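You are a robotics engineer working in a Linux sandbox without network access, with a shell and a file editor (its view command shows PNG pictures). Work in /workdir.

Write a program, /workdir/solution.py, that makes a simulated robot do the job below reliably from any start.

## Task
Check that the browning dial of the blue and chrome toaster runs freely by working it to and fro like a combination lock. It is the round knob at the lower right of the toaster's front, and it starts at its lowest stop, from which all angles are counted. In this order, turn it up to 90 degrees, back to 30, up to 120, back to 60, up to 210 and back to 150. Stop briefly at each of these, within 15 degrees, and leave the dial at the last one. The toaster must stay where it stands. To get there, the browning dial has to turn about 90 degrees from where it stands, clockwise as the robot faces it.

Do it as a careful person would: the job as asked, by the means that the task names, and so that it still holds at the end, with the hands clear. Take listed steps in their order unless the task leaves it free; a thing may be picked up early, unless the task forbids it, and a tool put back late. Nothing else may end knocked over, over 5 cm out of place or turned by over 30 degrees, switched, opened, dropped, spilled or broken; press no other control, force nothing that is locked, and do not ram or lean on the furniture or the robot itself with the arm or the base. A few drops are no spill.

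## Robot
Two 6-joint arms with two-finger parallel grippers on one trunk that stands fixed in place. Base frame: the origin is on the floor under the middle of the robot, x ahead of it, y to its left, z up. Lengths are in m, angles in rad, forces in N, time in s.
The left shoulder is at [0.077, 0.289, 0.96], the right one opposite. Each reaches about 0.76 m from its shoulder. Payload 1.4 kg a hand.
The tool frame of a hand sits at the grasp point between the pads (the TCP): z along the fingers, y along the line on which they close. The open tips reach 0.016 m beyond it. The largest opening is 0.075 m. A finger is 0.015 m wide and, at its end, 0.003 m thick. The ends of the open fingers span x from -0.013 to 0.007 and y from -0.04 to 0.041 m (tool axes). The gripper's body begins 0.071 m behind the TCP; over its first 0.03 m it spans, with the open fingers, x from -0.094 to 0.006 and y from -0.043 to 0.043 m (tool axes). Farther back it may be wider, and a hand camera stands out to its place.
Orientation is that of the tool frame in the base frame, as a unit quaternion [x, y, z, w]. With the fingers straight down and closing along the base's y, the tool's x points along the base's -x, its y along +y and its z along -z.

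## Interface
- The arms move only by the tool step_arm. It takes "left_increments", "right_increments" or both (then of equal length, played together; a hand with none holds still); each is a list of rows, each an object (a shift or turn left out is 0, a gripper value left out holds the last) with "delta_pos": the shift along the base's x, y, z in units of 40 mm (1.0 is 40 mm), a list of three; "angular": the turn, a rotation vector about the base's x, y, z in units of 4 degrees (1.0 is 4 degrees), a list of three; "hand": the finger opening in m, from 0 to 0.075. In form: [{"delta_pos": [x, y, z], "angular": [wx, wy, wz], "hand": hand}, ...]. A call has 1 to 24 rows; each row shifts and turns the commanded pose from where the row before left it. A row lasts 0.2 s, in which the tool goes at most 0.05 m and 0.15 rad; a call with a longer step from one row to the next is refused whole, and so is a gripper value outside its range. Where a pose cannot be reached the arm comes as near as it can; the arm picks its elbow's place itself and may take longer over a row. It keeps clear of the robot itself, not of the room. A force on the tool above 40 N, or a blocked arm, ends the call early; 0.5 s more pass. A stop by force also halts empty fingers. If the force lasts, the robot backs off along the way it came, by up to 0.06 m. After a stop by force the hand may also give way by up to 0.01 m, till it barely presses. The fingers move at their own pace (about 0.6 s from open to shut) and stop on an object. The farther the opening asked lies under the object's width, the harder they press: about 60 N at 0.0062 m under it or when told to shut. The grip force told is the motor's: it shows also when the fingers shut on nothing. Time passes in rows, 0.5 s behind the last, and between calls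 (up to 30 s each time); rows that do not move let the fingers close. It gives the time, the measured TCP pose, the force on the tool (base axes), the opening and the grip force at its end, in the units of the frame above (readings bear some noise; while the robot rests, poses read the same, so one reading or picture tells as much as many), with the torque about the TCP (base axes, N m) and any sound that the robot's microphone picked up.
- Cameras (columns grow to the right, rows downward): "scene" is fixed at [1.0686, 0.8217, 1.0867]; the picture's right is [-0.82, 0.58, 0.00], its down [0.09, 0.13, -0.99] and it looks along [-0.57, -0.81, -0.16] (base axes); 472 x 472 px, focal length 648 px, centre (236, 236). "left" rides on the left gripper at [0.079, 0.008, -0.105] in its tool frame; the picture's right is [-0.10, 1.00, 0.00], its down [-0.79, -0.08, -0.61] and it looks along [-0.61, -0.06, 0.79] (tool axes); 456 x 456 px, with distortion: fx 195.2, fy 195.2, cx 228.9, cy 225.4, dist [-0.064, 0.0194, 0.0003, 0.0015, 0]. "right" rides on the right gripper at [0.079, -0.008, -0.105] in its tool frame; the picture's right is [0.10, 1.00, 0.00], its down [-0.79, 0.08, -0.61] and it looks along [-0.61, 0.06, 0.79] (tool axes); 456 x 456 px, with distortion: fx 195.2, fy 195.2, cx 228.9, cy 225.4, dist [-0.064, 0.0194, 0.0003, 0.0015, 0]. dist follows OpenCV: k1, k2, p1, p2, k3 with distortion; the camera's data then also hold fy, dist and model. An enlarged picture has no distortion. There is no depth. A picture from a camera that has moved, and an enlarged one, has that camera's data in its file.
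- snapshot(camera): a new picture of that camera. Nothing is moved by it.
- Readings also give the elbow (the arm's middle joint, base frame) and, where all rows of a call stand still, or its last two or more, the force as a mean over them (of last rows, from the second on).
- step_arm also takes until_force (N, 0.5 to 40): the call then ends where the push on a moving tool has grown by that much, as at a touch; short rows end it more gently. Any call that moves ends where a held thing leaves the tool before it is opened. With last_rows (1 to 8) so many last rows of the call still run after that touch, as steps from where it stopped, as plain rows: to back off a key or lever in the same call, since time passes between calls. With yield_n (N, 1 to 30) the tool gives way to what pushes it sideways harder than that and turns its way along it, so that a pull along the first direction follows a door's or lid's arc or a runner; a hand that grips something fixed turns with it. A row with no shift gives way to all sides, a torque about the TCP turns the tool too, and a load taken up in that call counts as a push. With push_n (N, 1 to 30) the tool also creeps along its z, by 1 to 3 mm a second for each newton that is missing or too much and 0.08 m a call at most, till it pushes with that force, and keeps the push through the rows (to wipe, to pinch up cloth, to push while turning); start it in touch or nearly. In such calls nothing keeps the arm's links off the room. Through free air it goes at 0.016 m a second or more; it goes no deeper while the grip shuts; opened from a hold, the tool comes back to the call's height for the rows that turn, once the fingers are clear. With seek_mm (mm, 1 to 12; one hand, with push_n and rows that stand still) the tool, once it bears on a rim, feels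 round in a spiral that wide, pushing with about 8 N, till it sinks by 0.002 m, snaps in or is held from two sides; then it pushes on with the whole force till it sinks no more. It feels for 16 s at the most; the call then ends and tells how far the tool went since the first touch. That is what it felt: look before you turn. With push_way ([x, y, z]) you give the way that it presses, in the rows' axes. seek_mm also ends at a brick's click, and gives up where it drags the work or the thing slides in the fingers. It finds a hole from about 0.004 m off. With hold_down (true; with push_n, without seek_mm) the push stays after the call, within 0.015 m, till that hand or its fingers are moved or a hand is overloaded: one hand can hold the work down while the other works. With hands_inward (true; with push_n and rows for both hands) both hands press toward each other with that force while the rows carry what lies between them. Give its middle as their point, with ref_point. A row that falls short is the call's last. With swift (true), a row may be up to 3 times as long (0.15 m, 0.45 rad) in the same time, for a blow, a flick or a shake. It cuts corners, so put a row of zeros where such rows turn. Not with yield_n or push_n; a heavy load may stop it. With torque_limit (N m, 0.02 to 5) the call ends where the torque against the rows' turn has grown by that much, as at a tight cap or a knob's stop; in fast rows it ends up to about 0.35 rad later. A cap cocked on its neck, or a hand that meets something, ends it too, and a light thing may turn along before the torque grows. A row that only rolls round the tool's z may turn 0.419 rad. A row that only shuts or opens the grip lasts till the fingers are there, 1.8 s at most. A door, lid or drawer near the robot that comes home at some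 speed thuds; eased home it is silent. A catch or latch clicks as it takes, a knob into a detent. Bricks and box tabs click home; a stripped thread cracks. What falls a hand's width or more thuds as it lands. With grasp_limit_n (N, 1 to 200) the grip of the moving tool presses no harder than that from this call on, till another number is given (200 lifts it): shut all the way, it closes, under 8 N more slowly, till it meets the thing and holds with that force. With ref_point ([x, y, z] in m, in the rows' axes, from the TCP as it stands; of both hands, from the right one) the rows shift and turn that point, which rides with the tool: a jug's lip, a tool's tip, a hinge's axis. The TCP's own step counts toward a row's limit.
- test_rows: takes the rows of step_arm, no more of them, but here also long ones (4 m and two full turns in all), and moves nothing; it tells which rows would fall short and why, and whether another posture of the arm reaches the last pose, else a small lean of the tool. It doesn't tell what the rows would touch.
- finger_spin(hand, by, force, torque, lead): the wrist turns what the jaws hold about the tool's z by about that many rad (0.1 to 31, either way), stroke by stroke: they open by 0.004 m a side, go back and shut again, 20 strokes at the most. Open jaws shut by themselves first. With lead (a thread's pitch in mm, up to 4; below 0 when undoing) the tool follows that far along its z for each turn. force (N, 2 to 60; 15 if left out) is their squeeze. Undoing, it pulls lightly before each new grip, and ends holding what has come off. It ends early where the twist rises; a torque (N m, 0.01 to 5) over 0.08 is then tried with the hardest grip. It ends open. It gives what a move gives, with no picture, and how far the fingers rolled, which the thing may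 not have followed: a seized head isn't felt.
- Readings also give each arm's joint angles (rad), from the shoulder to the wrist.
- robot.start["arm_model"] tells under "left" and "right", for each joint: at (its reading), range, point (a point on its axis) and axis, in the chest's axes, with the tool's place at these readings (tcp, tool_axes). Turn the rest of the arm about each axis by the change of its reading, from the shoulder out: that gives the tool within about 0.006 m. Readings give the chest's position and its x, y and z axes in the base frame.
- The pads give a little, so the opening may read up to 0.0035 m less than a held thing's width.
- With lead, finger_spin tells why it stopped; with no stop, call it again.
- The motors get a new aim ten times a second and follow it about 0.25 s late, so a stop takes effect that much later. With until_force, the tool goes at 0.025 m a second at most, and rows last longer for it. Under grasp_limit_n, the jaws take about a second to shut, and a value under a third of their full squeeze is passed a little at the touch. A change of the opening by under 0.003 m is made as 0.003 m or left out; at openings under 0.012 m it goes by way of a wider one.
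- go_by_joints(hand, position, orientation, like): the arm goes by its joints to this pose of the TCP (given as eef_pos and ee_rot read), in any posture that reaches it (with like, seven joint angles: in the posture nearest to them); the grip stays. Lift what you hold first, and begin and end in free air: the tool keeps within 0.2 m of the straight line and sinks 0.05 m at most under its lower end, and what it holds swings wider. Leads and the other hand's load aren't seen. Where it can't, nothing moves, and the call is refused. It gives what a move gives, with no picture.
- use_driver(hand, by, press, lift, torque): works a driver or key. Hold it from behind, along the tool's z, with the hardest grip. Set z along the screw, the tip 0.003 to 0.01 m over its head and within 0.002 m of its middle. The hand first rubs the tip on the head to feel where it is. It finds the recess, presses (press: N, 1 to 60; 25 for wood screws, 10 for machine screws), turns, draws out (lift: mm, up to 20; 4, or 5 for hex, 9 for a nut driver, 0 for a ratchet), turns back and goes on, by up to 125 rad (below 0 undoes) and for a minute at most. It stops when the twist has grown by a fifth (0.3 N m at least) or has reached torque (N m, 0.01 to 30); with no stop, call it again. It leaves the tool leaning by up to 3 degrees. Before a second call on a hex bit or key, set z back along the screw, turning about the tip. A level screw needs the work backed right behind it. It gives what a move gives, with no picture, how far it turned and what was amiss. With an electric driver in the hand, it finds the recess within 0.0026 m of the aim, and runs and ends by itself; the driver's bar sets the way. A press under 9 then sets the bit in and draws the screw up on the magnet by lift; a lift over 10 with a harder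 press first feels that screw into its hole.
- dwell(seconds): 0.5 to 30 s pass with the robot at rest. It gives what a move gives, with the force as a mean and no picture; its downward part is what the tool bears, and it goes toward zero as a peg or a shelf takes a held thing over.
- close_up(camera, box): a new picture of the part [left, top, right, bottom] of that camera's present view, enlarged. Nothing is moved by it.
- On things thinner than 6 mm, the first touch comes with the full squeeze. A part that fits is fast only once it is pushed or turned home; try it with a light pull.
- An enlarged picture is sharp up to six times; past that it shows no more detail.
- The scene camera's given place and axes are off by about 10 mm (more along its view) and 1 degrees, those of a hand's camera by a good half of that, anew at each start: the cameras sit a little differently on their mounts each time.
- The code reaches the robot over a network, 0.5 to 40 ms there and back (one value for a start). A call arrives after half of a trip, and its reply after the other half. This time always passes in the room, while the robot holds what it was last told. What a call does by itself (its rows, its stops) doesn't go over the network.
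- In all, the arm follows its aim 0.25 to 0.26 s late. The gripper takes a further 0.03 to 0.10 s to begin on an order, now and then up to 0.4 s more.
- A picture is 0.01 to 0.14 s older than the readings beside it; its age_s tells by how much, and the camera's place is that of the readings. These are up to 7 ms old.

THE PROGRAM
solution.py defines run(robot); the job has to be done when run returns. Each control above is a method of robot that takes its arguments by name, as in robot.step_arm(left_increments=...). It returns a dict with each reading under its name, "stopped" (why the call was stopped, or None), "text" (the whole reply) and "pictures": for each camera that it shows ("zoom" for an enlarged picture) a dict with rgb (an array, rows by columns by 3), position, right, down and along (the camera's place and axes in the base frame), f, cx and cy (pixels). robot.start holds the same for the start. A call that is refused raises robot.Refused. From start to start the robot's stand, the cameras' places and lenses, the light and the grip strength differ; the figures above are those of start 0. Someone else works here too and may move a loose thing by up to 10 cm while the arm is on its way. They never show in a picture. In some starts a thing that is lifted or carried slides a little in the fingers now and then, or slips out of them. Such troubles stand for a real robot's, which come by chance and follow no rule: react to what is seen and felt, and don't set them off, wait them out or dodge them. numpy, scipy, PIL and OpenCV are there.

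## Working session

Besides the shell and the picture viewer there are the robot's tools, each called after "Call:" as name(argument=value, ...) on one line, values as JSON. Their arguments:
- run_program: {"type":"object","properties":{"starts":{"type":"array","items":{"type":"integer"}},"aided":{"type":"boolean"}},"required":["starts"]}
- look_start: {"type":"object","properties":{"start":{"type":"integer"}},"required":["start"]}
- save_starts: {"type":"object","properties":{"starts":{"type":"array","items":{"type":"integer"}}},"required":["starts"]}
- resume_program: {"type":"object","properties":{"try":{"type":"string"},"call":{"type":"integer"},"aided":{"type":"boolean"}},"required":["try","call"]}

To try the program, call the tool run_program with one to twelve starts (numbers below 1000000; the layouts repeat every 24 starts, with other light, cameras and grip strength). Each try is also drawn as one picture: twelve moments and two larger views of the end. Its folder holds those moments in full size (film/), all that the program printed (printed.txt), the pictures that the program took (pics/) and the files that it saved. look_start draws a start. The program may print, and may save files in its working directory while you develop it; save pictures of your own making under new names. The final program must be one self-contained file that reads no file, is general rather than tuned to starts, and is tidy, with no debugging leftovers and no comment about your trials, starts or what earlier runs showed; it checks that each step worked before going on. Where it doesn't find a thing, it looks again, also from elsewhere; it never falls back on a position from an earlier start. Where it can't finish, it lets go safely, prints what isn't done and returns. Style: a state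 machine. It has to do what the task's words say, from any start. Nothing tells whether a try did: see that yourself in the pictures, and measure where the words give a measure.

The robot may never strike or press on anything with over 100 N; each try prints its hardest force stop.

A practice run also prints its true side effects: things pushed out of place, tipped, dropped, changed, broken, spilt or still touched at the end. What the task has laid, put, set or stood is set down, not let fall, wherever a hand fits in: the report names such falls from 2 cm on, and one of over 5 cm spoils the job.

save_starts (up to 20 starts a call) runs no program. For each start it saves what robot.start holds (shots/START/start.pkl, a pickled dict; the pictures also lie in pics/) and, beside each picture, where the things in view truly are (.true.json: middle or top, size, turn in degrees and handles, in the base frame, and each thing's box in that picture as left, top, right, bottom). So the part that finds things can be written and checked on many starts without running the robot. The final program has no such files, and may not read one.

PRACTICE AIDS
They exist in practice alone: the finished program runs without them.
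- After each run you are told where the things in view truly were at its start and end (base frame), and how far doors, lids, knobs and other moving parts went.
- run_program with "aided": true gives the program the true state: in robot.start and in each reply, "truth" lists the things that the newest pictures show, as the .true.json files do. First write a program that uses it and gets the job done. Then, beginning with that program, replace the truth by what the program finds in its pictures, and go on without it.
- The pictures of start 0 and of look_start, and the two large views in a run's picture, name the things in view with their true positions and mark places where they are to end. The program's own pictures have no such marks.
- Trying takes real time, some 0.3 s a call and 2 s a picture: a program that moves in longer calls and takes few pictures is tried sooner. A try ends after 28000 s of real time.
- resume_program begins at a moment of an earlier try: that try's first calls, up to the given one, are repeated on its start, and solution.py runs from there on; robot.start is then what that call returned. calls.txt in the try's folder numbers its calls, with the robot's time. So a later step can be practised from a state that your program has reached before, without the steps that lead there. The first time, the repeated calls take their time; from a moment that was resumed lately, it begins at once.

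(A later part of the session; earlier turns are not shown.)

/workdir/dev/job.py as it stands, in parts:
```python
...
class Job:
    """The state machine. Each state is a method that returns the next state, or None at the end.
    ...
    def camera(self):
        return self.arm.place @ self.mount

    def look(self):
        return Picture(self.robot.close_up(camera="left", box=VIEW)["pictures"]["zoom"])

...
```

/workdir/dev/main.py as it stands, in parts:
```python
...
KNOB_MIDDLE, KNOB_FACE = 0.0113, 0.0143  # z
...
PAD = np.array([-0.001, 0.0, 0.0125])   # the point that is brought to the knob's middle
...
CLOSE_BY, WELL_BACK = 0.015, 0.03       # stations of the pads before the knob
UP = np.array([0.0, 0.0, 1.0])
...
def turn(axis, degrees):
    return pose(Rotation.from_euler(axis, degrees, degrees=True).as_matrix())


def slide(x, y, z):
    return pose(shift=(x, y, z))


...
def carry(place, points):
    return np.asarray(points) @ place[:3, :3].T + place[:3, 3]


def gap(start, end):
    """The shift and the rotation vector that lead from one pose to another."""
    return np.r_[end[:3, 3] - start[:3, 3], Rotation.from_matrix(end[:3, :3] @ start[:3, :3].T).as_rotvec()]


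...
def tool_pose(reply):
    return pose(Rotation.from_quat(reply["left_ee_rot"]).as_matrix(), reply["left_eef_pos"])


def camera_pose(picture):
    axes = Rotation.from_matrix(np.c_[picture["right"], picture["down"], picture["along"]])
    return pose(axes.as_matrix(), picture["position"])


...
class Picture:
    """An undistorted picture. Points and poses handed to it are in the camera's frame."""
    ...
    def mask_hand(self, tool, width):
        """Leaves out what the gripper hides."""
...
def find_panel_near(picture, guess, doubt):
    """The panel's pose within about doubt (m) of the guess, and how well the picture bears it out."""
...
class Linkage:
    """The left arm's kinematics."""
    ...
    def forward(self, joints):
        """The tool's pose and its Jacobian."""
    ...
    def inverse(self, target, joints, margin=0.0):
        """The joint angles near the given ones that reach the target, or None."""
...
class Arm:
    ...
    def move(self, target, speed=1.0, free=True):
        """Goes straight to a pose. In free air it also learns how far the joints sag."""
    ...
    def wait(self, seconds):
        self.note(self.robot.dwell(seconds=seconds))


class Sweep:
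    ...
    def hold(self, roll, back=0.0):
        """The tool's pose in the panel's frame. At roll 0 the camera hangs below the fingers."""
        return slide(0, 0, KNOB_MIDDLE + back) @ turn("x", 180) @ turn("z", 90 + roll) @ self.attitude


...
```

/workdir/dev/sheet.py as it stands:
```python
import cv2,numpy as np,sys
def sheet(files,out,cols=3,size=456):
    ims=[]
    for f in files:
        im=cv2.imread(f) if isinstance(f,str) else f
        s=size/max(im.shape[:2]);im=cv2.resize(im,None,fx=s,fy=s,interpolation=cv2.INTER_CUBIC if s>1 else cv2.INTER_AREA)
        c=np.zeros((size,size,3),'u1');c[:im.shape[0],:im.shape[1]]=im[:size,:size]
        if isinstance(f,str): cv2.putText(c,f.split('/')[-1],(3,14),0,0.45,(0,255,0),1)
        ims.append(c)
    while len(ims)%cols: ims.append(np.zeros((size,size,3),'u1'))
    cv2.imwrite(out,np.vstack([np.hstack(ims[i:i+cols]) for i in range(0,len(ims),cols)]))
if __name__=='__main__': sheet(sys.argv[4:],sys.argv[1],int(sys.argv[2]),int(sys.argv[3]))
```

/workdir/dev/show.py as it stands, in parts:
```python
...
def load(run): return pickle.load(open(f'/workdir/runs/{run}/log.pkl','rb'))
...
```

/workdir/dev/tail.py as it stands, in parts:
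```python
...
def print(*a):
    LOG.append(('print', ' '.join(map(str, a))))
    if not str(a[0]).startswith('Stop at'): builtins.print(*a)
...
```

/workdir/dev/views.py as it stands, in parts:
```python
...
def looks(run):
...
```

```bash
cd /workdir && python dev/show.py 009_start4 0 64 | cut -c1-190; echo; python dev/show.py 009_start10 0 64 | grep -v miss | cut -c1-190; cat dev/views.py
```

```text
1 search hand 0.075 F[ 0.4  0.9 -0.6] w75.0 0.0
2     search miss [ 0.5 -1.4 -3.5] sag [-0.0 -0.2  0.1 -0.0  0.0  0.0] [-1  1  1 -1  1 -1] F[ 2.4 -2.7  2.6] w75.0
4     calibrate miss [ -8.6   1.9 -19.5] sag [-0.0 -0.6  0.4 -0.4  0.0 -0.0] [-1  1 -1  1 -1  1] F[ 7.0 -1.7  0.8] w75.0
5 fingers 0.89
6     approach miss [-3.7  2.5  1.2] sag [ 0.0 -0.2  0.1 -0.4  0.0  0.0] [ 1 -1  1 -1 -1 -1] F[ 0.2  0.0 -1.6] w75.0
7 approach sup [0.94, 0.94, 0.94, 0.89, 0.97] pad [-27.6 143.1 150.4] roll 0.0  panel [762.6  31.4 784.9] true 0.0 [760.0  26.0 809.0]
7 >>> survey [762.6  31.4 784.9] []
8 approach hand 0.042 F[-2.1  0.9 -1.2] w42.0 0.2
9     approach miss [-1.0  1.3  0.3] sag [ 0.0 -0.2 -0.1 -0.2  0.0 -0.0] [ 1  1  1 -1 -1 -1] F[ 3.5 -2.2  0.5] w42.0
10 approach sup [0.95] pad [ -6.7  61.5 126.3] roll 72.5 [7.4 8.8] panel [776.9  27.0 782.6] true 0.0 [760.0  26.0 809.0]
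11     approach miss [-0.5  0.1  1.1] sag [ 0.0 -0.1 -0.1 -0.2 -0.0 -0.0] [-1  1 -1  1 -1 -1] F[-7.7  3.7  4.3] w42.0
12 approach sup [0.9] pad [-1.1 16.3 57.7] roll 77.5 [-4.5  9.9] panel [783.3  22.9 786.8] true 0.0 [760.0  26.0 809.0]
13     read miss [-0.6 -0.9 -0.4] sag [ 0.0 -0.1 -0.2 -0.2  0.0 -0.1] [-1  1 -1  1 -1  1] F[-6.5  3.8  3.9] w42.0
14 read sup [0.91] pad [-1.0 -2.2 32.6] roll 77.5 [-5.1 10.2] panel [785.0  20.1 788.7] true 0.0 [760.0  26.0 809.0]
        dial True 2.3
15     engage miss [ 1.5 -0.1  3.1] sag [ 0.0 -0.1 -0.1 -0.2 -0.0 -0.0] [-1 -1 -1 -1 -1  1] F[-1.8 -0.3 -2.2] w42.0
16     engage miss [-1.2  0.7 -2.4] sag [-0.0 -0.1 -0.2 -0.0 -0.1 -0.0] [-1  1 -1  1 -1  1] F[-8.1  2.3  4.0] w42.0
17 engage sup [0.81] pad [ 0.2 -3.6 17.4] roll 62.9 [-5.2 10.0] panel [786.4  20.1 789.6] true 0.0 [760.0  26.0 809.0]
18     engage miss [ -4.9   2.1 -20.8] sag [-0.0 -0.5 -0.2 -0.4 -0.1 -0.1] [-1  1 -1  1  1  1] F[ 5.2 -1.9 -3.0] w42.0
19 >>> Trouble in engage: the toaster is not where it was seen [0.49]
20     recover miss [ 9.7 -4.7 45.6] sag [-0.0 -0.1 -0.2 -0.0 -0.0 -0.0] [ 1 -1  1 -1  1  1] F[ 3.1 -1.1 -0.9] w42.0
21     recover miss [1.6 0.9 4.6] sag [ 0.1  0.0 -0.2 -0.2  0.0 -0.0] [ 1 -1  1 -1  1  1] F[ 5.6 -2.0 -0.9] w42.0
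22 search hand 0.075 F[ 2.8 -1.2 -1.1] w75.0 0.1
23     search miss [ 1.6 -0.6  4.7] sag [ 0.1  0.1 -0.1 -0.1  0.0  0.1] [-1 -1 -1  1 -1  1] F[ 3.9 -2.2  0.5] w75.0
25     calibrate miss [-3.9  0.0 -8.3] sag [ 0.1 -0.2 -0.0 -0.3  0.1  0.2] [-1  1 -1  1 -1  1] F[ 9.7 -1.7  2.3] w75.0
26 fingers 0.91
27     approach miss [1.4 1.0 4.2] sag [ 0.1 -0.3  0.3 -0.6  0.0  0.1] [ 1 -1  1 -1 -1 -1] F[ 0.0  0.1 -0.7] w75.0
28 approach sup [0.94, 0.94, 0.94, 0.91, 0.97] pad [-27.5 141.0 158.8] roll 62.9 [24.3 34.8] panel [761.3  32.5 782.2] true 0.1 [760.0  26.0 809.0]
28 >>> survey [761.3  32.5 782.2] []
29 approach hand 0.042 F[-3.5  1.3 -1.5] w42.0 0.1
30     approach miss [-2.4 -0.2 -0.7] sag [ 0.1 -0.2  0.1 -0.4  0.1  0.0] [ 1  1  1 -1 -1 -1] F[0.3 0.0 2.1] w42.0
31 approach sup [0.96] pad [ -4.2  59.5 128.5] roll 72.5 [7.3 9.4] panel [777.9  28.0 782.0] true 0.1 [760.0  26.0 809.0]
32     approach miss [-0.4  0.6  1.5] sag [ 0.1 -0.1 -0.0 -0.4  0.1  0.1] [-1  1 -1  1 -1 -1] F[-9.8  3.7  6.7] w42.0
33 approach sup [0.9] pad [-2.1 16.1 57.0] roll 76.2 [-4.7 10.0] panel [783.6  23.6 786.9] true 0.1 [760.0  26.0 809.0]
34     read miss [-0.9  0.4  0.8] sag [ 0.0 -0.0 -0.2 -0.2 -0.0  0.1] [-1  1 -1  1 -1  1] F[-7.6  3.3  3.7] w42.0
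35 read sup [0.84] pad [-2.0 -0.9 33.0] roll 76.2 [-4.9  9.8] panel [785.0  21.1 788.4] true 0.1 [760.0  26.0 809.0]
        dial True 1.3
36     engage miss [-0.9 -0.3 -2.2] sag [ 0.0 -0.1 -0.2 -0.2  0.0  0.1] [-1  1 -1 -1 -1  1] F[-5.1  0.8  2.9] w42.0
37     engage miss [-0.8 -0.5  0.7] sag [ 0.0 -0.0 -0.4 -0.0  0.0  0.1] [-1  1 -1  1 -1 -1] F[-6.6  2.2  3.4] w42.0
38 engage sup [0.81] pad [ 0.0 -0.6 17.5] roll 65.2 [-5.4  9.4] panel [786.6  19.9 789.3] true 0.1 [760.0  26.0 809.0]
39     engage miss [ -5.4   0.7 -18.9] sag [ 0.0 -0.2 -0.6 -0.4  0.1  0.0] [-1  1 -1  1 -1  1] F[ 2.4 -2.9 -1.6] w42.0
40 >>> Trouble in engage: the toaster is not where it was seen [0.41]
41     recover miss [ 9.7 -4.5 43.2] sag [-0.0  0.2 -0.5 -0.0  0.0  0.0] [ 1 -1  1 -1  1  1] F[ 3.1 -1.8 -0.9] w42.0
42     recover miss [2.5 0.4 2.5] sag [ 0.0  0.1 -0.3 -0.1 -0.0 -0.0] [ 1 -1  1 -1  1  1] F[ 6.1 -1.9 -2.1] w42.0
43 search hand 0.075 F[ 3.3 -0.9 -2.2] w75.0 0.1
44     search miss [ 2.3 -2.0  3.2] sag [-0.0  0.1 -0.1 -0.1 -0.1 -0.0] [-1 -1 -1  1 -1  1] F[-3.1  1.2 -4.5] w75.0
46     calibrate miss [-3.3  1.7 -6.6] sag [ 0.0 -0.3  0.2 -0.4 -0.0  0.1] [-1  1 -1  1 -1  1] F[ 0.8 -0.4  0.3] w75.0
47 fingers 0.93
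48     approach miss [1.3 0.5 3.4] sag [ 0.0 -0.2  0.3 -0.5 -0.1  0.0] [ 1 -1  1 -1 -1 -1] F[10.0 -4.0  2.4] w75.0
49 approach sup [0.94, 0.94, 0.94, 0.92, 0.96] pad [-27.8 138.8 159.3] roll 65.2 [22.9 35.6] panel [761.1  32.1 782.2] true -0.0 [760.0  26.0 809.0]
49 >>> survey [761.1  32.1 782.2] []
50 approach hand 0.042 F[ 0.9 -0.4 -0.2] w42.0 0.0
51     approach miss [-1.0  2.3 -1.8] sag [ 0.1 -0.2  0.2 -0.4 -0.1  0.1] [ 1  1  1 -1 -1 -1] F[ 1.3 -0.3  3.3] w42.0
52 approach sup [0.96] pad [ -6.6  58.1 127.9] roll 72.5 [7.5 9.6] panel [778.0  28.3 782.4] true -0.0 [760.0  26.0 809.0]
53     approach miss [-1.8  0.8  0.8] sag [ 0.1 -0.1 -0.1 -0.3 -0.1  0.0] [-1  1 -1  1 -1 -1] F[-8.8  4.6  4.4] w42.0
54 approach sup [0.91] pad [-2.4 15.6 58.7] roll 76.2 [-4.8 10.2] panel [783.8  23.4 787.0] true -0.0 [760.0  26.0 809.0]
55     read miss [-0.4  0.2  0.5] sag [ 0.1 -0.0 -0.2 -0.1 -0.1 -0.0] [-1  1 -1  1 -1  1] F[-8.7  4.0  3.7] w42.0
56 read sup [0.83] pad [-1.8 -1.4 32.4] roll 76.2 [-5.1  9.9] panel [785.1  21.1 788.7] true -0.0 [760.0  26.0 809.0]
        dial True 2.0
57     engage miss [-0.6 -0.1  0.3] sag [ 0.1 -0.0 -0.3 -0.0 -0.1  0.0] [-1 -1 -1 -1 -1  1] F[-5.5  1.8  1.7] w42.0
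58     engage miss [ 0.2 -0.5 -2.5] sag [ 0.0 -0.2 -0.1 -0.2 -0.2  0.0] [-1  1 -1  1 -1  1] F[-7.4  3.6  2.4] w42.0
59 engage sup [0.81] pad [-0.3 -3.9 16.8] roll 65.2 [-5.1  9.6] panel [787.2  19.4 789.6] true -0.0 [760.0  26.0 809.0]
60     engage miss [ -8.9   2.9 -34.1] sag [ 0.0 -0.5 -0.2 -0.5 -0.2 -0.1] [-1  1 -1  1 -1  1] F[-1.2 -1.2 -0.9] w42.0
61 >>> Trouble in engage: the toaster is not where it was seen [0.28]
62     recover miss [12.3 -5.1 50.8] sag [ 0.0 -0.2 -0.2 -0.2 -0.1 -0.1] [ 1 -1  1 -1  1  1] F[ 2.9 -1.9  0.1] w41.8
63     recover miss [1.6 0.4 3.5] sag [ 0.1 -0.1 -0.1 -0.2 -0.0 -0.0] [ 1 -1  1 -1  1  1] F[ 4.6 -1.7 -3.1] w42.0
64 search hand 0.075 F[ 3.9 -1.0 -2.1] w75.0 0.0
(np.float64(62.5), np.float64(85.0))

1 search hand 0.075 F[ 0.3  1.0 -0.2] w75.0 0.1
5 fingers 0.99
7 approach sup [0.96, 0.96, 0.96, 0.96, 0.99] pad [-29.6 156.6 192.5] roll 0.0  panel [769.7  28.3 804.4] true 0.0 [760.0  26.0 809.0]
7 >>> survey [769.7  28.3 804.4] []
8 approach hand 0.042 F[ 1.6 -1.3 -1.7] w42.0 0.2
10 approach sup [0.95] pad [ -5.1  52.0 115.1] roll 75.0 [3.3 9.5] panel [774.1  26.7 809.1] true 0.0 [760.0  26.0 809.0]
12 approach sup [0.93] pad [-2.5 17.8 51.5] roll 77.5 [0.3 9.9] panel [773.0  22.6 809.5] true 0.0 [760.0  26.0 809.0]
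14 read sup [0.93] pad [-1.2 -1.8 30.3] roll 77.5 [-0.0  9.4] panel [772.3  20.8 810.2] true 0.0 [760.0  26.0 809.0]
        dial True -0.7
17 engage sup [0.86] pad [ 0.6 -2.0 16.2] roll 62.5 [ 0.4 10.5] panel [772.8  20.9 810.3] true 0.0 [760.0  26.0 809.0]
19 engage sup [0.9] pad [ 0.5 -0.2  0.1] roll 62.5 [-0.2 10.4] panel [772.8  20.8 810.9] true 0.0 [760.0  26.0 809.0]
20 grip hand 0.0 F[-8.5  3.7  3.8] w24.1 10.4
22 stroke hand 0.042 F[-7.9  3.7  3.4] w42.1 0.1
24 read sup [0.88] pad [-2.8  1.8 27.6] roll 92.5 [0.3 9.4] panel [771.0  17.7 811.8] true 29.0 [760.0  26.0 809.0]
        dial True 29.7
27 >>> Trouble in engage: the toaster is not where it was seen [0.64]
30 search hand 0.075 F[ 3.6 -1.3 -1.7] w75.0 0.0
34 fingers 0.98
36 approach sup [0.91, 0.91, 0.91, 0.91, 0.98] pad [-24.6 152.0 178.6] roll 62.5 [21.3 35.8] panel [769.9  27.7 805.1] true 29.0 [760.0  26.0 809.0]
36 >>> survey [769.9  27.7 805.1] []
37 approach hand 0.042 F[ 3.4 -1.1 -0.3] w42.0 0.1
39 approach sup [0.97] pad [ -3.1  52.4 114.4] roll 75.0 [3.0 9.9] panel [774.1  27.3 808.7] true 29.0 [760.0  26.0 809.0]
41 approach sup [0.88] pad [-4.6 19.1 50.3] roll 77.5 [0.4 9.7] panel [773.1  22.5 809.3] true 29.0 [760.0  26.0 809.0]
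43 read sup [0.88] pad [-1.2 -0.7 29.6] roll 77.5 [-0.4  9.4] panel [772.6  21.1 810.3] true 29.0 [760.0  26.0 809.0]
        dial True 27.3
46 engage sup [0.82] pad [-0.4 -2.4 15.8] roll 67.0 [ 0.2 10.3] panel [772.8  20.8 810.7] true 29.0 [760.0  26.0 809.0]
48 engage sup [0.8] pad [-1.0 -0.5 -0.7] roll 67.0 [ 0.3 10.3] panel [772.8  20.0 811.0] true 29.0 [760.0  26.0 809.0]
49 grip hand 0.0 F[-10.1   4.6   3.3] w24.4 7.2
51 stroke hand 0.042 F[-8.3  4.1  4.2] w42.4 0.0
53 read sup [0.91] pad [-2.0  1.0 28.3] roll 88.0 [0.2 9.6] panel [771.4  18.5 811.8] true 49.3 [760.0  26.0 809.0]
        dial True 47.8
56 engage sup [0.81] pad [ 3.0 -1.8 16.4] roll 66.9 [ 0.0 10.4] panel [772.9  20.7 811.2] true 49.3 [760.0  26.0 809.0]
58 engage sup [0.85] pad [-0.3  0.7 -0.5] roll 66.9 [-0.0  9.9] panel [772.9  20.6 810.7] true 49.3 [760.0  26.0 809.0]
59 grip hand 0.0 F[-1.5 -0.1  0.3] w24.3 10.5
61 stroke hand 0.042 F[-7.9  4.5  3.6] w42.3 0.0
63 read sup [0.91] pad [-3.0  2.5 28.2] roll 88.1 [0.1 9.7] panel [771.2  17.8 811.6] true 70.4 [760.0  26.0 809.0]
        dial False 68.9
(np.float64(62.5), np.float64(92.5))
import sys;sys.path.insert(0,'/workdir/dev')
from show import *
from sheet import sheet
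def looks(run):
    LOG,start=load(run);n=0;out={};last=None;prev=None
    for e in LOG:
        if e[0]=='call':
            n+=1
            if 'left_eef_pos' in e[4]: read=e[4]
            if e[1]=='close_up':
                last=out[n]=dict(pic=e[4]['pictures']['zoom'],read=read,prev=prev,state=next((f for f in e[2] if f in STATES),''),n=n)
                d=[x for x in e[4].get('truth') or [] if 'dial' in x['name']];last['true']=d[0]['now'] if d else None
        if e[0]=='locate': last['s']=prev=e[1]
    return out
def overlay(l,place=None,sc=1.2):
    s=l.get('s') or l['prev'];P=Picture(l['pic']);P.mask_hand(inv(s['mount']),l['read']['left_width'])
    if place is None: place=inv(tool_pose(l['read'])@s['mount'])@s['panel']
    im=l['pic']['rgb'][...,::-1].astype('f4');im=np.clip(im*(100/im.mean()),0,255).astype('u1');im=cv2.resize(im,None,fx=sc,fy=sc,interpolation=cv2.INTER_CUBIC)
    px,n,st,vis=P.find_edges(PANEL,place,3);at=P.project(carry(place,PANEL.points));ok=(np.abs(((at-px)*n).sum(1))<1)&(st>.5)
    for q,o,v in zip(at,ok,vis): cv2.circle(im,tuple(((q+.5)*sc-.5).round().astype(int).tolist()),2 if v else 1,((0,255,0) if o else (0,0,255)) if v else (255,255,0),-1)
    cv2.putText(im,f"{l['n']} {l['state']} roll {s['roll'] or 0:.0f}",(4,16),0,.55,(0,255,255),2)
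    return im
if __name__=='__main__':
    ims=[]
    for a in sys.argv[1:]:
        run,ns=a.split(':');L=looks(run);ims+=[overlay(L[int(n)]) for n in ns.split(',')]
    sheet(ims,'/workdir/dev/a.png',3,540)
```

```bash
cd /workdir && cat > dev/q.py <<'EOF'
import sys;sys.path.insert(0,'/workdir/dev')
from show import *
run,lo,hi=sys.argv[1],int(sys.argv[2]),int(sys.argv[3])
LOG,start=load(run);n=0;L=Linkage(start)
print('limits',np.degrees(L.limits).T, 'shoulder',L.points[1]*1000)
for e in LOG:
    if e[0]=='call':
        n+=1
        if lo<=n<=hi and e[1]=='step_arm':
            r=e[4];print(n,'q',np.degrees(np.array(r['left_joint angles'])[L.driven]),'pos',np.array(r['left_eef_pos'])*1000,'rows',len(e[3]['left_increments']),'t',r['clock']);last=r
            t=[x for x in r['text'].split('\n') if not x.startswith(('left_','right_','clock','chest','truth'))]
            print('    ',' | '.join(t)[:400])
    if e[0]=='follow' and lo<=n<=hi:
        q0=np.array(last['left_joint angles'])[L.driven]
        g=L.inverse(e[1],q0);a=L.inverse(e[5],q0)
        print('     goal',None if g is None else np.degrees(g),'aim',None if a is None else np.degrees(a),e[5][:3,3]*1000)
EOF
python dev/q.py 009_start4 13 20; python dev/q.py 009_start4 57 60; python dev/views.py 009_start4:17,19,40 009_start10:17,27,46
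```

```text
limits [[-148.0  -88.0    2.0  -88.0    2.0 -118.0]
 [ 173.0  118.0  175.0   88.0  178.0  118.0]] shoulder [ 77.7 290.8 960.1]
13 q [ 24.0  81.3  58.0 -36.3  88.1 -80.6] pos [733.3  41.8 791.9] rows 5 t 36.2
     left joints allow a turn about the tool's z of: [0.524, -3.491]
     goal [ 23.9  81.3  57.8 -36.2  88.2 -80.7] aim [ 23.8  82.2  57.3 -36.1  88.0 -80.5] [733.7  43.6 785.5]
15 q [ 23.1  81.3  56.9 -37.8  85.5 -66.5] pos [737.1  40.1 796.2] rows 5 t 38.3
     left joints allow a turn about the tool's z of: [0.873, -3.142]
     goal [ 23.2  81.3  57.4 -37.9  85.3 -66.3] aim [ 23.0  80.2  56.8 -38.4  85.1 -66.2] [741.1  39.0 812.9]
16 q [ 23.1  85.9  48.0 -33.0  85.5 -66.4] pos [748.5  36.0 789.8] rows 4 t 39.6
     left joints allow a turn about the tool's z of: [0.873, -3.142]
     goal [ 23.1  85.8  47.5 -32.5  85.2 -66.4] aim [ 22.9  86.7  47.0 -32.4  85.0 -66.1] [749.1  36.6 784.6]
18 q [ 23.0  94.4  31.3 -22.2  85.7 -66.0] pos [760.4  32.3 772.0] rows 5 t 41.6
     left joints allow a turn about the tool's z of: [0.873, -1.571]
     goal [ 23.0  93.2  31.5 -23.8  85.6 -66.2] aim [ 22.9  94.0  30.8 -23.5  85.7 -66.0] [764.9  32.9 785.3]
20 q [ 23.2  81.6  53.6 -37.7  85.6 -66.0] pos [746.3  35.7 818.0] rows 3 t 43.2
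     left joints allow a turn about the tool's z of: [0.873, -3.142]
     goal [ 23.2  84.0  53.5 -34.0  85.8 -66.0] aim [ 23.4  82.6  53.7 -34.7  86.0 -65.8] [740.2  37.2 792.1]
limits [[-148.0  -88.0    2.0  -88.0    2.0 -118.0]
 [ 173.0  118.0  175.0   88.0  178.0  118.0]] shoulder [ 77.7 290.8 960.1]
57 q [ 23.5  81.3  57.5 -37.9  86.7 -68.7] pos [734.9  40.5 793.6] rows 4 t 130.6
     left joints allow a turn about the tool's z of: [0.698, -3.142]
     goal [ 23.5  81.3  57.3 -37.5  86.5 -68.6] aim [ 23.4  80.3  56.6 -38.0  86.2 -68.4] [740.5  38.5 812.1]
58 q [ 23.4  86.5  46.5 -31.8  86.6 -68.6] pos [749.9  35.4 789.9] rows 4 t 131.9
     left joints allow a turn about the tool's z of: [0.698, -3.142]
     goal [ 23.3  85.9  47.3 -32.2  86.4 -68.6] aim [ 23.2  86.9  46.6 -31.9  86.0 -68.4] [749.0  36.3 784.7]
60 q [ 23.3  95.7  29.6 -19.3  86.4 -68.3] pos [757.2  32.3 759.4] rows 5 t 133.8
     left joints allow a turn about the tool's z of: [0.873, -1.222]
     goal [ 23.3  94.0  29.3 -21.6  86.4 -68.5] aim [ 23.2  94.8  28.9 -21.5  86.0 -68.3] [765.0  30.1 785.5]
```

View /workdir/dev/a.png

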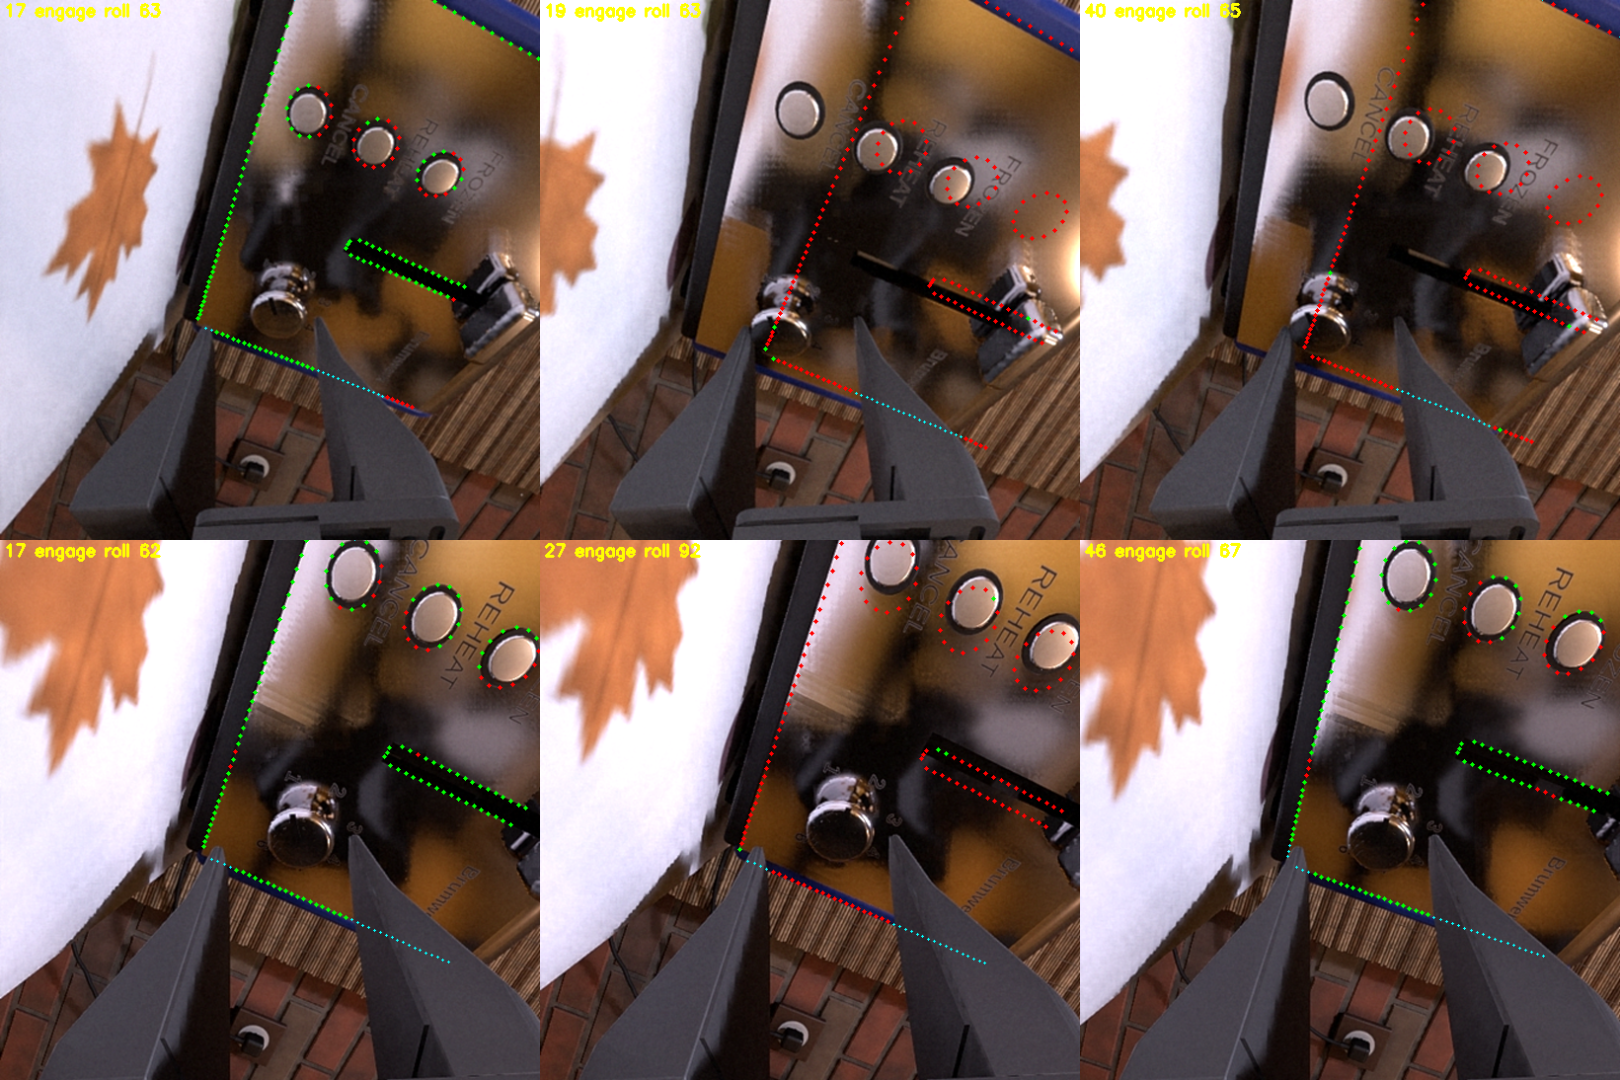

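```bash
cd /workdir && cat > dev/q2.py <<'EOF'
import sys;sys.path.insert(0,'/workdir/dev')
from views import *
run=sys.argv[1];Lk=looks(run);LOG,start=load(run);L=Linkage(start)
for n in map(int,sys.argv[2].split(',')):
    l=Lk[n];s=l.get('s') or l['prev'];P=Picture(l['pic']);P.mask_hand(inv(s['mount']),l['read']['left_width'])
    T=tool_pose(l['read']);cam=T@s['mount'];g=inv(cam)@s['panel']
    sup,pl=max((find_panel_near(P,g,d) for d in (0.012,0.025,0.05)),key=lambda f:f[0])
    pan=cam@pl;H=inv(pan)@T
    print(n,l['state'],f'sup {sup:.2f}','pad',(carry(H,PAD)-KNOB_MIDDLE*UP)*1000,'toolz',np.degrees(np.arcsin(H[:2,2])),'lens',(H@s['mount'])[:3,3]*1000,'panel',pan[:3,3]*1000,'normal',np.degrees([np.arctan2(-pan[1,2],-pan[0,2]),np.arcsin(pan[2,2]),np.arcsin(pan[2,0])]),'q',np.degrees(np.array(l['read']['left_joint angles'])[L.driven]))
EOF
python dev/q2.py 009_start4 12,14,17,19,35,38,40,59,61; echo; python dev/q2.py 009_start10 14,17,19,24,27; for r in 008_start7 008_start13; do python dev/q2.py $r 14,17,19; done; python dev/q2.py 007_start1 14,17,19 2>&1 | tail -3; ls runs/009_start4/film
```

```text
12 approach sup 0.90 pad [-1.1 16.3 57.7] toolz [ 6.5 -8.7] lens [-106.9   28.8  181.9] panel [783.4  22.9 786.8] normal [-19.2   4.0  -3.3] q [ 24.3  72.6  72.9 -42.4  89.0 -80.9]
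14 read sup 0.91 pad [-0.9 -2.2 32.7] toolz [ 7.1 -8.9] lens [-107.9   10.1  155.8] panel [785.1  20.1 788.6] normal [-19.2   3.6  -3.2] q [ 24.0  81.3  58.0 -36.3  88.1 -80.6]
17 engage sup 0.82 pad [ 0.1 -3.7 17.4] toolz [ 9.2 -6.4] lens [-106.8  -19.2  140.2] panel [786.4  20.1 789.6] normal [-18.7   3.9  -3.2] q [ 23.1  85.9  48.0 -33.0  85.5 -66.4]
19 engage sup 0.78 pad [-0.3  9.5 -2.0] toolz [ 8.8 -5.6] lens [-106.2   -8.4  121.5] panel [778.5  23.4 758.9] normal [-18.8   7.4  -3.4] q [ 23.0  94.4  31.3 -22.2  85.7 -66.0]
35 read sup 0.84 pad [-2.0 -0.9 33.0] toolz [ 7.0 -8.4] lens [-108.3    8.7  157.0] panel [785.0  21.1 788.4] normal [-18.7   3.7  -3.4] q [ 24.0  81.2  58.4 -37.2  88.8 -79.5]
38 engage sup 0.77 pad [ 0.3 -0.6 17.1] toolz [ 8.9 -6.3] lens [-106.7  -12.3  140.2] panel [786.2  20.3 789.4] normal [-18.5   4.1  -3.2] q [ 23.3  85.7  47.9 -32.7  86.3 -68.9]
40 engage sup 0.78 pad [ 1.9 10.3 -2.0] toolz [ 9.0 -6.2] lens [-105.0   -2.9  121.1] panel [778.7  24.0 759.9] normal [-18.5   7.5  -3.5] q [ 23.3  94.1  31.0 -21.0  86.0 -68.1]
59 engage sup 0.77 pad [-0.1 -3.9 16.5] toolz [ 8.7 -6.7] lens [-106.6  -15.2  140.1] panel [786.9  19.8 789.7] normal [-18.4   4.1  -3.3] q [ 23.4  86.5  46.5 -31.8  86.6 -68.6]
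61 engage sup 0.78 pad [ 1.1  9.8 -2.9] toolz [ 8.7 -6.4] lens [-105.2   -2.6  120.7] panel [774.5  25.5 745.5] normal [-18.5   9.0  -3.6] q [ 23.3  95.7  29.6 -19.3  86.4 -68.3]

14 read sup 0.93 pad [-1.2 -1.8 30.2] toolz [ 2.0 -9.1] lens [-76.6   2.0 146.3] panel [772.3  20.8 810.2] normal [-18.4   0.6  -2.5] q [ 26.3  78.4  62.8 -41.3  96.1 -78.6]
17 engage sup 0.85 pad [ 0.6 -2.0 16.2] toolz [ 4.4 -9.6] lens [-73.5 -15.1 132.5] panel [772.8  20.9 810.3] normal [-18.7   0.1  -2.4] q [ 25.1  80.0  56.3 -36.3  92.4 -64.0]
19 engage sup 0.90 pad [ 0.5 -0.2  0.1] toolz [ 4.9 -9.2] lens [-74.6 -13.9 115.5] panel [772.8  20.8 810.9] normal [-18.4  -0.2  -2.5] q [ 24.9  84.8  46.0 -31.6  91.9 -64.4]
24 read sup 0.89 pad [-2.8  1.8 27.6] toolz [-0.8 -9.4] lens [-73.9  25.7 144.1] panel [771.0  17.7 811.8] normal [-18.8   0.0  -2.4] q [ 27.3  80.7  60.0 -41.2  99.5 -93.7]
27 engage sup 0.67 pad [ 3.1 -0.0 17.8] toolz [ 3.4 -9.6] lens [-69.3 -13.0 135.3] panel [774.5  19.8 810.9] normal [-19.8  -0.4  -2.0] q [ 25.3  80.0  56.5 -37.2  92.2 -64.1]
14 read sup 0.89 pad [ 0.3 -1.1 31.7] toolz [ 7.4 -8.4] lens [-87.5   5.8 144.8] panel [778.8  22.2 793.5] normal [-18.1   2.6   1.8] q [ 24.2  79.8  61.8 -40.8  88.2 -75.8]
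17 engage sup 0.90 pad [-0.8 -4.3 17.1] toolz [ 8.6 -6.0] lens [-86.0 -20.7 131.2] panel [779.5  20.8 794.6] normal [-18.5   3.2   1.8] q [ 23.1  83.7  53.1 -37.8  85.8 -60.9]
19 engage sup 0.88 pad [-0.4 -1.2 -0.1] toolz [ 9.2 -6.3] lens [-86.5 -17.3 113.4] panel [779.3  20.2 795.6] normal [-18.3   3.0   1.8] q [ 23.0  89.0  40.4 -30.4  85.2 -60.9]
14 read sup 0.89 pad [-0.2  0.5 30.2] toolz [ 1.9 -7.7] lens [-92.4  11.4 160.1] panel [774.8  20.9 807.3] normal [-20.7   0.8  -4.4] q [ 25.6  79.4  62.5 -43.3  93.7 -79.8]
17 engage sup 0.88 pad [ 0.9 -2.8 15.5] toolz [ 3.9 -6.9] lens [-91.3 -15.3 145.2] panel [774.9  21.9 807.9] normal [-20.3   0.8  -4.3] q [ 24.6  81.9  55.3 -39.2  90.8 -65.6]
19 engage sup 0.87 pad [0.2 0.4 0.6] toolz [ 3.7 -7.3] lens [-91.7 -11.3 130.7] panel [774.9  22.3 808.8] normal [-20.5   0.3  -4.4] q [ 24.4  85.9  45.6 -33.5  90.7 -65.6]
    l=Lk[n];s=l.get('s') or l['prev'];P=Picture(l['pic']);P.mask_hand(inv(s['mount']),l['read']['left_width'])
      ~~^^^
KeyError: 19
00_0s.png
01_26s.png
02_46s.png
03_72s.png
04_91s.png
05_111s.png
06_134s.png
07_155s.png
08_176s.png
09_204s.png
10_252s.png
11_283s.png
```

View /workdir/runs/009_start4/film.png

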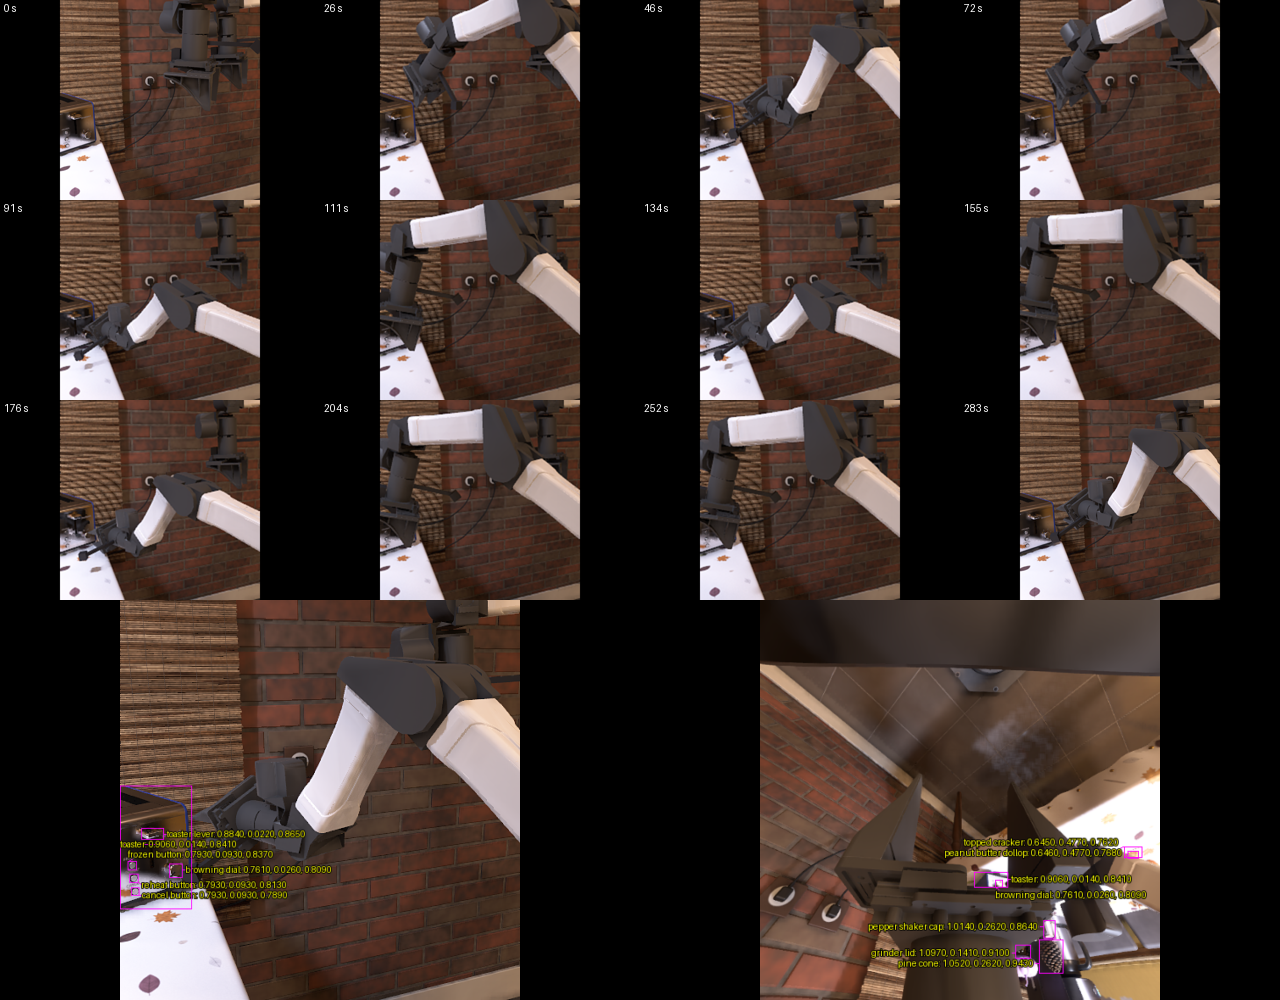

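```bash
cd /workdir && cat > dev/q3.py <<'EOF'
import sys;sys.path.insert(0,'/workdir/dev')
from views import *
for run in sys.argv[1:]:
    LOG,start=load(run);n=0;out=[];M=None
    for e in LOG:
        if e[0]=='call':
            n+=1;r=e[4]
            if e[1]=='step_arm': last=r
            if e[1]=='close_up':
                p=r['pictures']['zoom'];m=inv(tool_pose(last))@camera_pose(p)
                if M is None: M=m;keys=(list(r),[k for k in p])
                g=gap(M,m);out.append((n,round(norm(g[:3])*1000,1),round(np.degrees(norm(g[3:])),2),p.get('age_s')))
    print(run,[tuple(map(lambda v: v if v is None else float(v),o)) for o in out if o[1]>1 or o[2]>.3][:12],'median',np.median([o[1] for o in out]))
print(keys)
EOF
python dev/q3.py 009_start4 009_start10 008_start7 009_start3; sed -n 14,24p runs/009_start4/calls.txt | cut -c1-260
```

```text
009_start4 [(5.0, 1.3, 0.03, 0.055), (12.0, 1.1, 0.1, 0.024), (26.0, 1.4, 0.14, 0.028), (31.0, 1.3, 0.07, 0.032), (33.0, 1.5, 0.13, 0.043), (35.0, 1.1, 0.17, 0.034), (47.0, 1.1, 0.1, 0.025), (54.0, 1.3, 0.1, 0.046), (59.0, 1.2, 0.1, 0.025), (68.0, 2.1, 0.2, 0.023), (77.0, 1.3, 0.09, 0.054), (94.0, 1.3, 0.15, 0.031)] median 1.0
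009_start10 [(5.0, 1.1, 0.05, 0.072), (34.0, 1.5, 0.1, 0.076), (43.0, 1.1, 0.09, 0.084), (63.0, 1.1, 0.09, 0.096), (81.0, 1.2, 0.07, 0.082), (173.0, 1.2, 0.18, 0.074), (175.0, 1.1, 0.06, 0.09), (199.0, 1.1, 0.06, 0.079), (211.0, 1.2, 0.14, 0.087), (231.0, 1.3, 0.13, 0.091), (256.0, 1.2, 0.13, 0.086)] median 0.8
008_start7 [(10.0, 1.1, 0.16, 0.117), (14.0, 0.3, 0.33, 0.106), (39.0, 1.1, 0.15, 0.124), (60.0, 0.3, 0.34, 0.115), (67.0, 1.1, 0.22, 0.113), (101.0, 1.1, 0.12, 0.11), (108.0, 1.1, 0.24, 0.116), (124.0, 0.7, 0.32, 0.128), (131.0, 0.8, 0.35, 0.113), (152.0, 1.8, 0.19, 0.12), (213.0, 1.2, 0.21, 0.123)] median 0.8
009_start3 [(24.0, 1.2, 0.05, 0.018), (60.0, 1.2, 0.12, 0.037), (86.0, 1.2, 0.05, 0.033), (121.0, 1.1, 0.17, 0.029)] median 0.7
(['stopped', 'text', '1.66 times; it has an f, cx and cy of its own', 'truth', 'pictures'], ['position', 'right', 'down', 'along', 'f', 'cx', 'cy', 'age_s', 'rgb'])
14 36.2 s close_up
15 38.3 s step_arm
16 39.6 s step_arm
17 39.6 s close_up
18 41.6 s step_arm
19 41.7 s close_up
20 43.2 s step_arm
21 46.4 s step_arm
22 47.3 s step_arm
23 50.9 s step_arm
24 50.9 s close_up
```

```bash
cd /workdir && cat > dev/exp1.py <<'EOF'


def decide(self):
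    np.set_printoptions(precision=1, suppress=True, floatmode='fixed', linewidth=200)
    self.roll = 70
    def report(tag):
        picture = self.look(); picture.mask_hand(inv(self.mount), self.arm.width)
        g = inv(self.camera()) @ self.panel
        sup, pl = max((find_panel_near(picture, g, d) for d in (0.012, 0.04)), key=lambda f: f[0])
        pan = self.camera() @ pl; H = inv(pan) @ self.arm.place
        a = self.arm.linkage.inverse(self.arm.aim, self.arm.joints)
        print(tag, f'{sup:.2f}', 'pad', (carry(H, PAD) - KNOB_MIDDLE * UP) * 1000, 'panel', pan[:3, 3] * 1000, f'pitch {np.degrees(np.arcsin(pan[2,2])):.1f}', 'q', np.degrees(self.arm.joints[1:4]), 'q-aim', None if a is None else np.degrees(self.arm.joints - a)[1:4])
    for tilt in (-5, -10, -13, -16, -18, -20, -22, -24, -20, -16, -10, -5):
        self.sweep.attitude = turn("y", tilt) @ turn("x", 10) @ slide(*-PAD)
        try:
            self.arm.move(self.panel @ self.sweep.hold(self.roll, WELL_BACK), 0.2, free=False)
        except Trouble as t:
            print(tilt, t); continue
        report(tilt)
        self.arm.wait(2); report('  w')
Job.decide = decide
EOF
cat dev/main.py dev/job.py dev/exp1.py dev/tail.py > solution.py; python -c "import solution"
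python - <<'EOF'
import sys;sys.path.insert(0,'/workdir/dev')
from show import *
LOG,start=load('009_start4');L=Linkage(start)
print(L.points*1000, L.axes, np.degrees(L.home), L.tool[:3,3]*1000)
for q3 in (5,10,14,20,25,30,35,40,50,60):
    q=np.radians([23,90,q3,-25,86,-66]);T=L.forward(q)[0]
    print(q3,np.linalg.svd(L.forward(q)[1])[1][-1].round(4),T[:3,3]*1000)
EOF
```

```text
[[  60.0  300.1  919.2]
 [  77.7  290.8  960.1]
 [ 119.5  268.9 1219.9]
 [ 341.4  152.9 1250.6]
 [ 375.3  135.2 1176.0]
 [ 340.0  153.9 1141.3]] [[ 0.0  0.0 -1.0]
 [ 0.5  0.9  0.0]
 [ 0.5  0.9  0.0]
 [ 0.5  0.9  0.0]
 [ 0.9 -0.5 -0.0]
 [ 0.0 -0.0  1.0]] [27.6 10.3 86.5 84.1 90.4 27.5] [ 294.5  155.7 1010.8]
5 0.016 [ 777.7   26.4 1064.6]
10 0.0069 [ 784.4   23.6 1022.0]
14 0.0005 [787.3  22.4 987.7]
20 0.0115 [787.5  22.3 935.9]
25 0.0206 [783.8  23.9 892.9]
30 0.0298 [776.7  26.9 850.4]
35 0.0388 [766.2  31.3 808.8]
40 0.0478 [752.4  37.2 768.3]
50 0.0653 [715.4  52.9 692.1]
60 0.0822 [666.7  73.6 623.9]
```

Call:
run_program(starts=[4], aided=true)

```text
start 4: the program ran to its end; ended at 103 s after 62 calls; force stops 0; side effects: none; picture: runs/010_start4/film.png
truly, at the start (base frame, m): browning dial middle [0.76, 0.026, 0.809], turned to 0.0 degrees (shut 0.0, open 250.0)
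truly, at the end (base frame, m): browning dial middle [0.76, 0.026, 0.809], turned to 0.0 degrees (shut 0.0, open 250.0); reheat button middle [0.792, 0.093, 0.813], slid to -0.0 (shut 0.0, open 0.002); cancel button middle [0.792, 0.093, 0.789], slid to -0.0 (shut 0.0, open 0.002); frozen button middle [0.792, 0.093, 0.837], slid to -0.0 (shut 0.0, open 0.002); toaster lever middle [0.883, 0.022, 0.865], slid to -0.0 (shut 0.0, open 0.06); toaster middle [0.905, 0.014, 0.841], turned -110.0 degrees; pepper shaker cap middle [1.014, 0.262, 0.864], turned -135.0 degrees; topped cracker middle [0.7, 0.44, 0.762], turned -123.0 degrees; toaster cord middle [0.888, -0.313, 0.767]; cruet stand middle [1.058, 0.263, 0.828], turned -135.0 degrees; grinder lid middle [1.097, 0.141, 0.91], turned -135.0 degrees; grinder cord middle [0.919, -0.282, 0.669]; pine cone middle [1.052, 0.262, 0.943], turned -115.0 degrees; salt shaker cap middle [1.057, 0.305, 0.864], turned -135.0 degrees; painted pumpkin middle [1.103, 0.158, 0.983], turned -135.0 degrees; peanut butter dollop middle [0.646, 0.477, 0.768]
truly, parts that move: browning dial turns from 0 (shut) to 250 (open) degrees: 0 at the start, 0 to 0 on the way, 0 at the end; frozen button slides from 0 (shut) to 2 (open) mm: -0 at the start, -0 to -0 on the way, -0 at the end; reheat button slides from 0 (shut) to 2 (open) mm: -0 at the start, -0 to -0 on the way, -0 at the end; cancel button slides from 0 (shut) to 2 (open) mm: -0 at the start, -0 to -0 on the way, -0 at the end; toaster lever slides from 0 (shut) to 60 (open) mm: -0 at the start, -0 to -0 on the way, -0 at the end
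.0] pitch 3.5 q [ 81.4  57.1 -36.5] q-aim [-0.9  0.8 -0.4]
-10 0.83 pad [ 0.3  0.7 31.1] panel [785.8  19.8 788.8] pitch 3.3 q [ 81.4  58.3 -39.0] q-aim [-1.2  0.1  0.4]
  w 0.85 pad [ 0.1  0.3 31.2] panel [785.9  19.8 788.8] pitch 3.5 q [ 81.4  58.3 -38.8] q-aim [-1.2  0.1  0.7]
-13 0.82 pad [-0.2 -0.6 32.1] panel [787.0  19.0 788.8] pitch 3.3 q [ 82.0  58.2 -40.2] q-aim [-0.9  0.7  0.5]
  w 0.81 pad [-0.7 -0.3 32.6] panel [787.3  18.3 788.6] pitch 3.2 q [ 82.0  58.2 -40.2] q-aim [-0.9  0.7  0.6]
-16 0.82 pad [-0.1  0.8 32.7] panel [787.4  19.3 788.5] pitch 3.2 q [ 82.6  58.1 -41.8] q-aim [-1.0  0.9 -0.1]
  w 0.82 pad [-0.3  0.8 32.6] panel [787.4  19.3 788.6] pitch 3.2 q [ 82.6  58.1 -41.8] q-aim [-1.0  0.9 -0.0]
-18 0.80 pad [ 0.0  1.4 32.5] panel [787.5  19.5 788.8] pitch 3.1 q [ 82.8  57.8 -41.9] q-aim [-1.2  0.9  0.4]
  w 0.82 pad [-0.4  1.4 32.7] panel [787.6  19.3 788.8] pitch 3.0 q [ 82.9  57.7 -42.0] q-aim [-1.1  0.9  0.3]
-20 0.82 pad [ 1.2  2.6 33.5] panel [787.9  19.3 788.9] pitch 3.0 q [ 83.1  57.6 -42.7] q-aim [-1.4  1.3  0.1]
  w 0.80 pad [ 0.9  2.8 33.6] panel [787.9  19.3 789.0] pitch 2.9 q [ 83.1  57.6 -42.7] q-aim [-1.5  1.4  0.1]
-22 0.84 pad [ 0.5 -0.5 34.3] panel [788.5  18.7 788.7] pitch 2.9 q [ 84.2  56.5 -43.0] q-aim [-1.0  1.0  0.2]
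  w 0.84 pad [ 0.3 -0.5 34.2] panel [788.6  18.8 788.9] pitch 2.8 q [ 84.3  56.4 -43.1] q-aim [-0.9  1.0  0.0]
-24 0.82 pad [-0.1  0.2 34.0] panel [788.6  19.2 789.1] pitch 2.9 q [ 84.7  55.8 -43.3] q-aim [-1.3  1.3  0.1]
  w 0.81 pad [-0.5  0.3 34.2] panel [788.6  18.9 789.1] pitch 2.9 q [ 84.7  55.8 -43.2] q-aim [-1.3  1.3  0.1]
-20 0.81 pad [-4.6  1.9 32.9] panel [786.8  16.3 789.6] pitch 3.0 q [ 83.4  57.2 -42.7] q-aim [ 0.7  0.1 -0.6]
  w 0.82 pad [-4.3  2.0 32.8] panel [786.7  16.4 789.6] pitch 3.0 q [ 83.3  57.3 -42.7] q-aim [ 0.7  0.2 -0.6]
-16 0.79 pad [-4.2  1.8 32.2] panel [785.7  17.3 789.5] pitch 3.0 q [ 82.3  58.6 -42.2] q-aim [ 0.7  0.5 -1.0]
  w 0.78 pad [-4.0  2.0 32.1] panel [785.7  17.3 789.4] pitch 3.0 q [ 82.3  58.6 -42.2] q-aim [ 0.6  0.5 -1.0]
-10 0.81 pad [-4.3  3.7 30.3] panel [784.9  17.7 789.2] pitch 3.3 q [ 81.2  58.4 -39.4] q-aim [ 0.6  1.0 -0.6]
  w 0.81 pad [-4.1  4.2 30.1] panel [784.6  17.5 789.4] pitch 3.2 q [ 81.2  58.5 -39.6] q-aim [ 0.5  1.1 -0.8]
-5 0.86 pad [-4.5 -0.0 30.9] panel [783.6  17.5 788.5] pitch 3.4 q [ 81.2  57.8 -37.1] q-aim [-1.2  1.5 -0.9]
  w 0.85 pad [-4.2  0.0 30.8] panel [783.7  17.6 788.7] pitch 3.5 q [ 81.2  57.7 -37.0] q-aim [-1.2  1.4 -0.9]
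```

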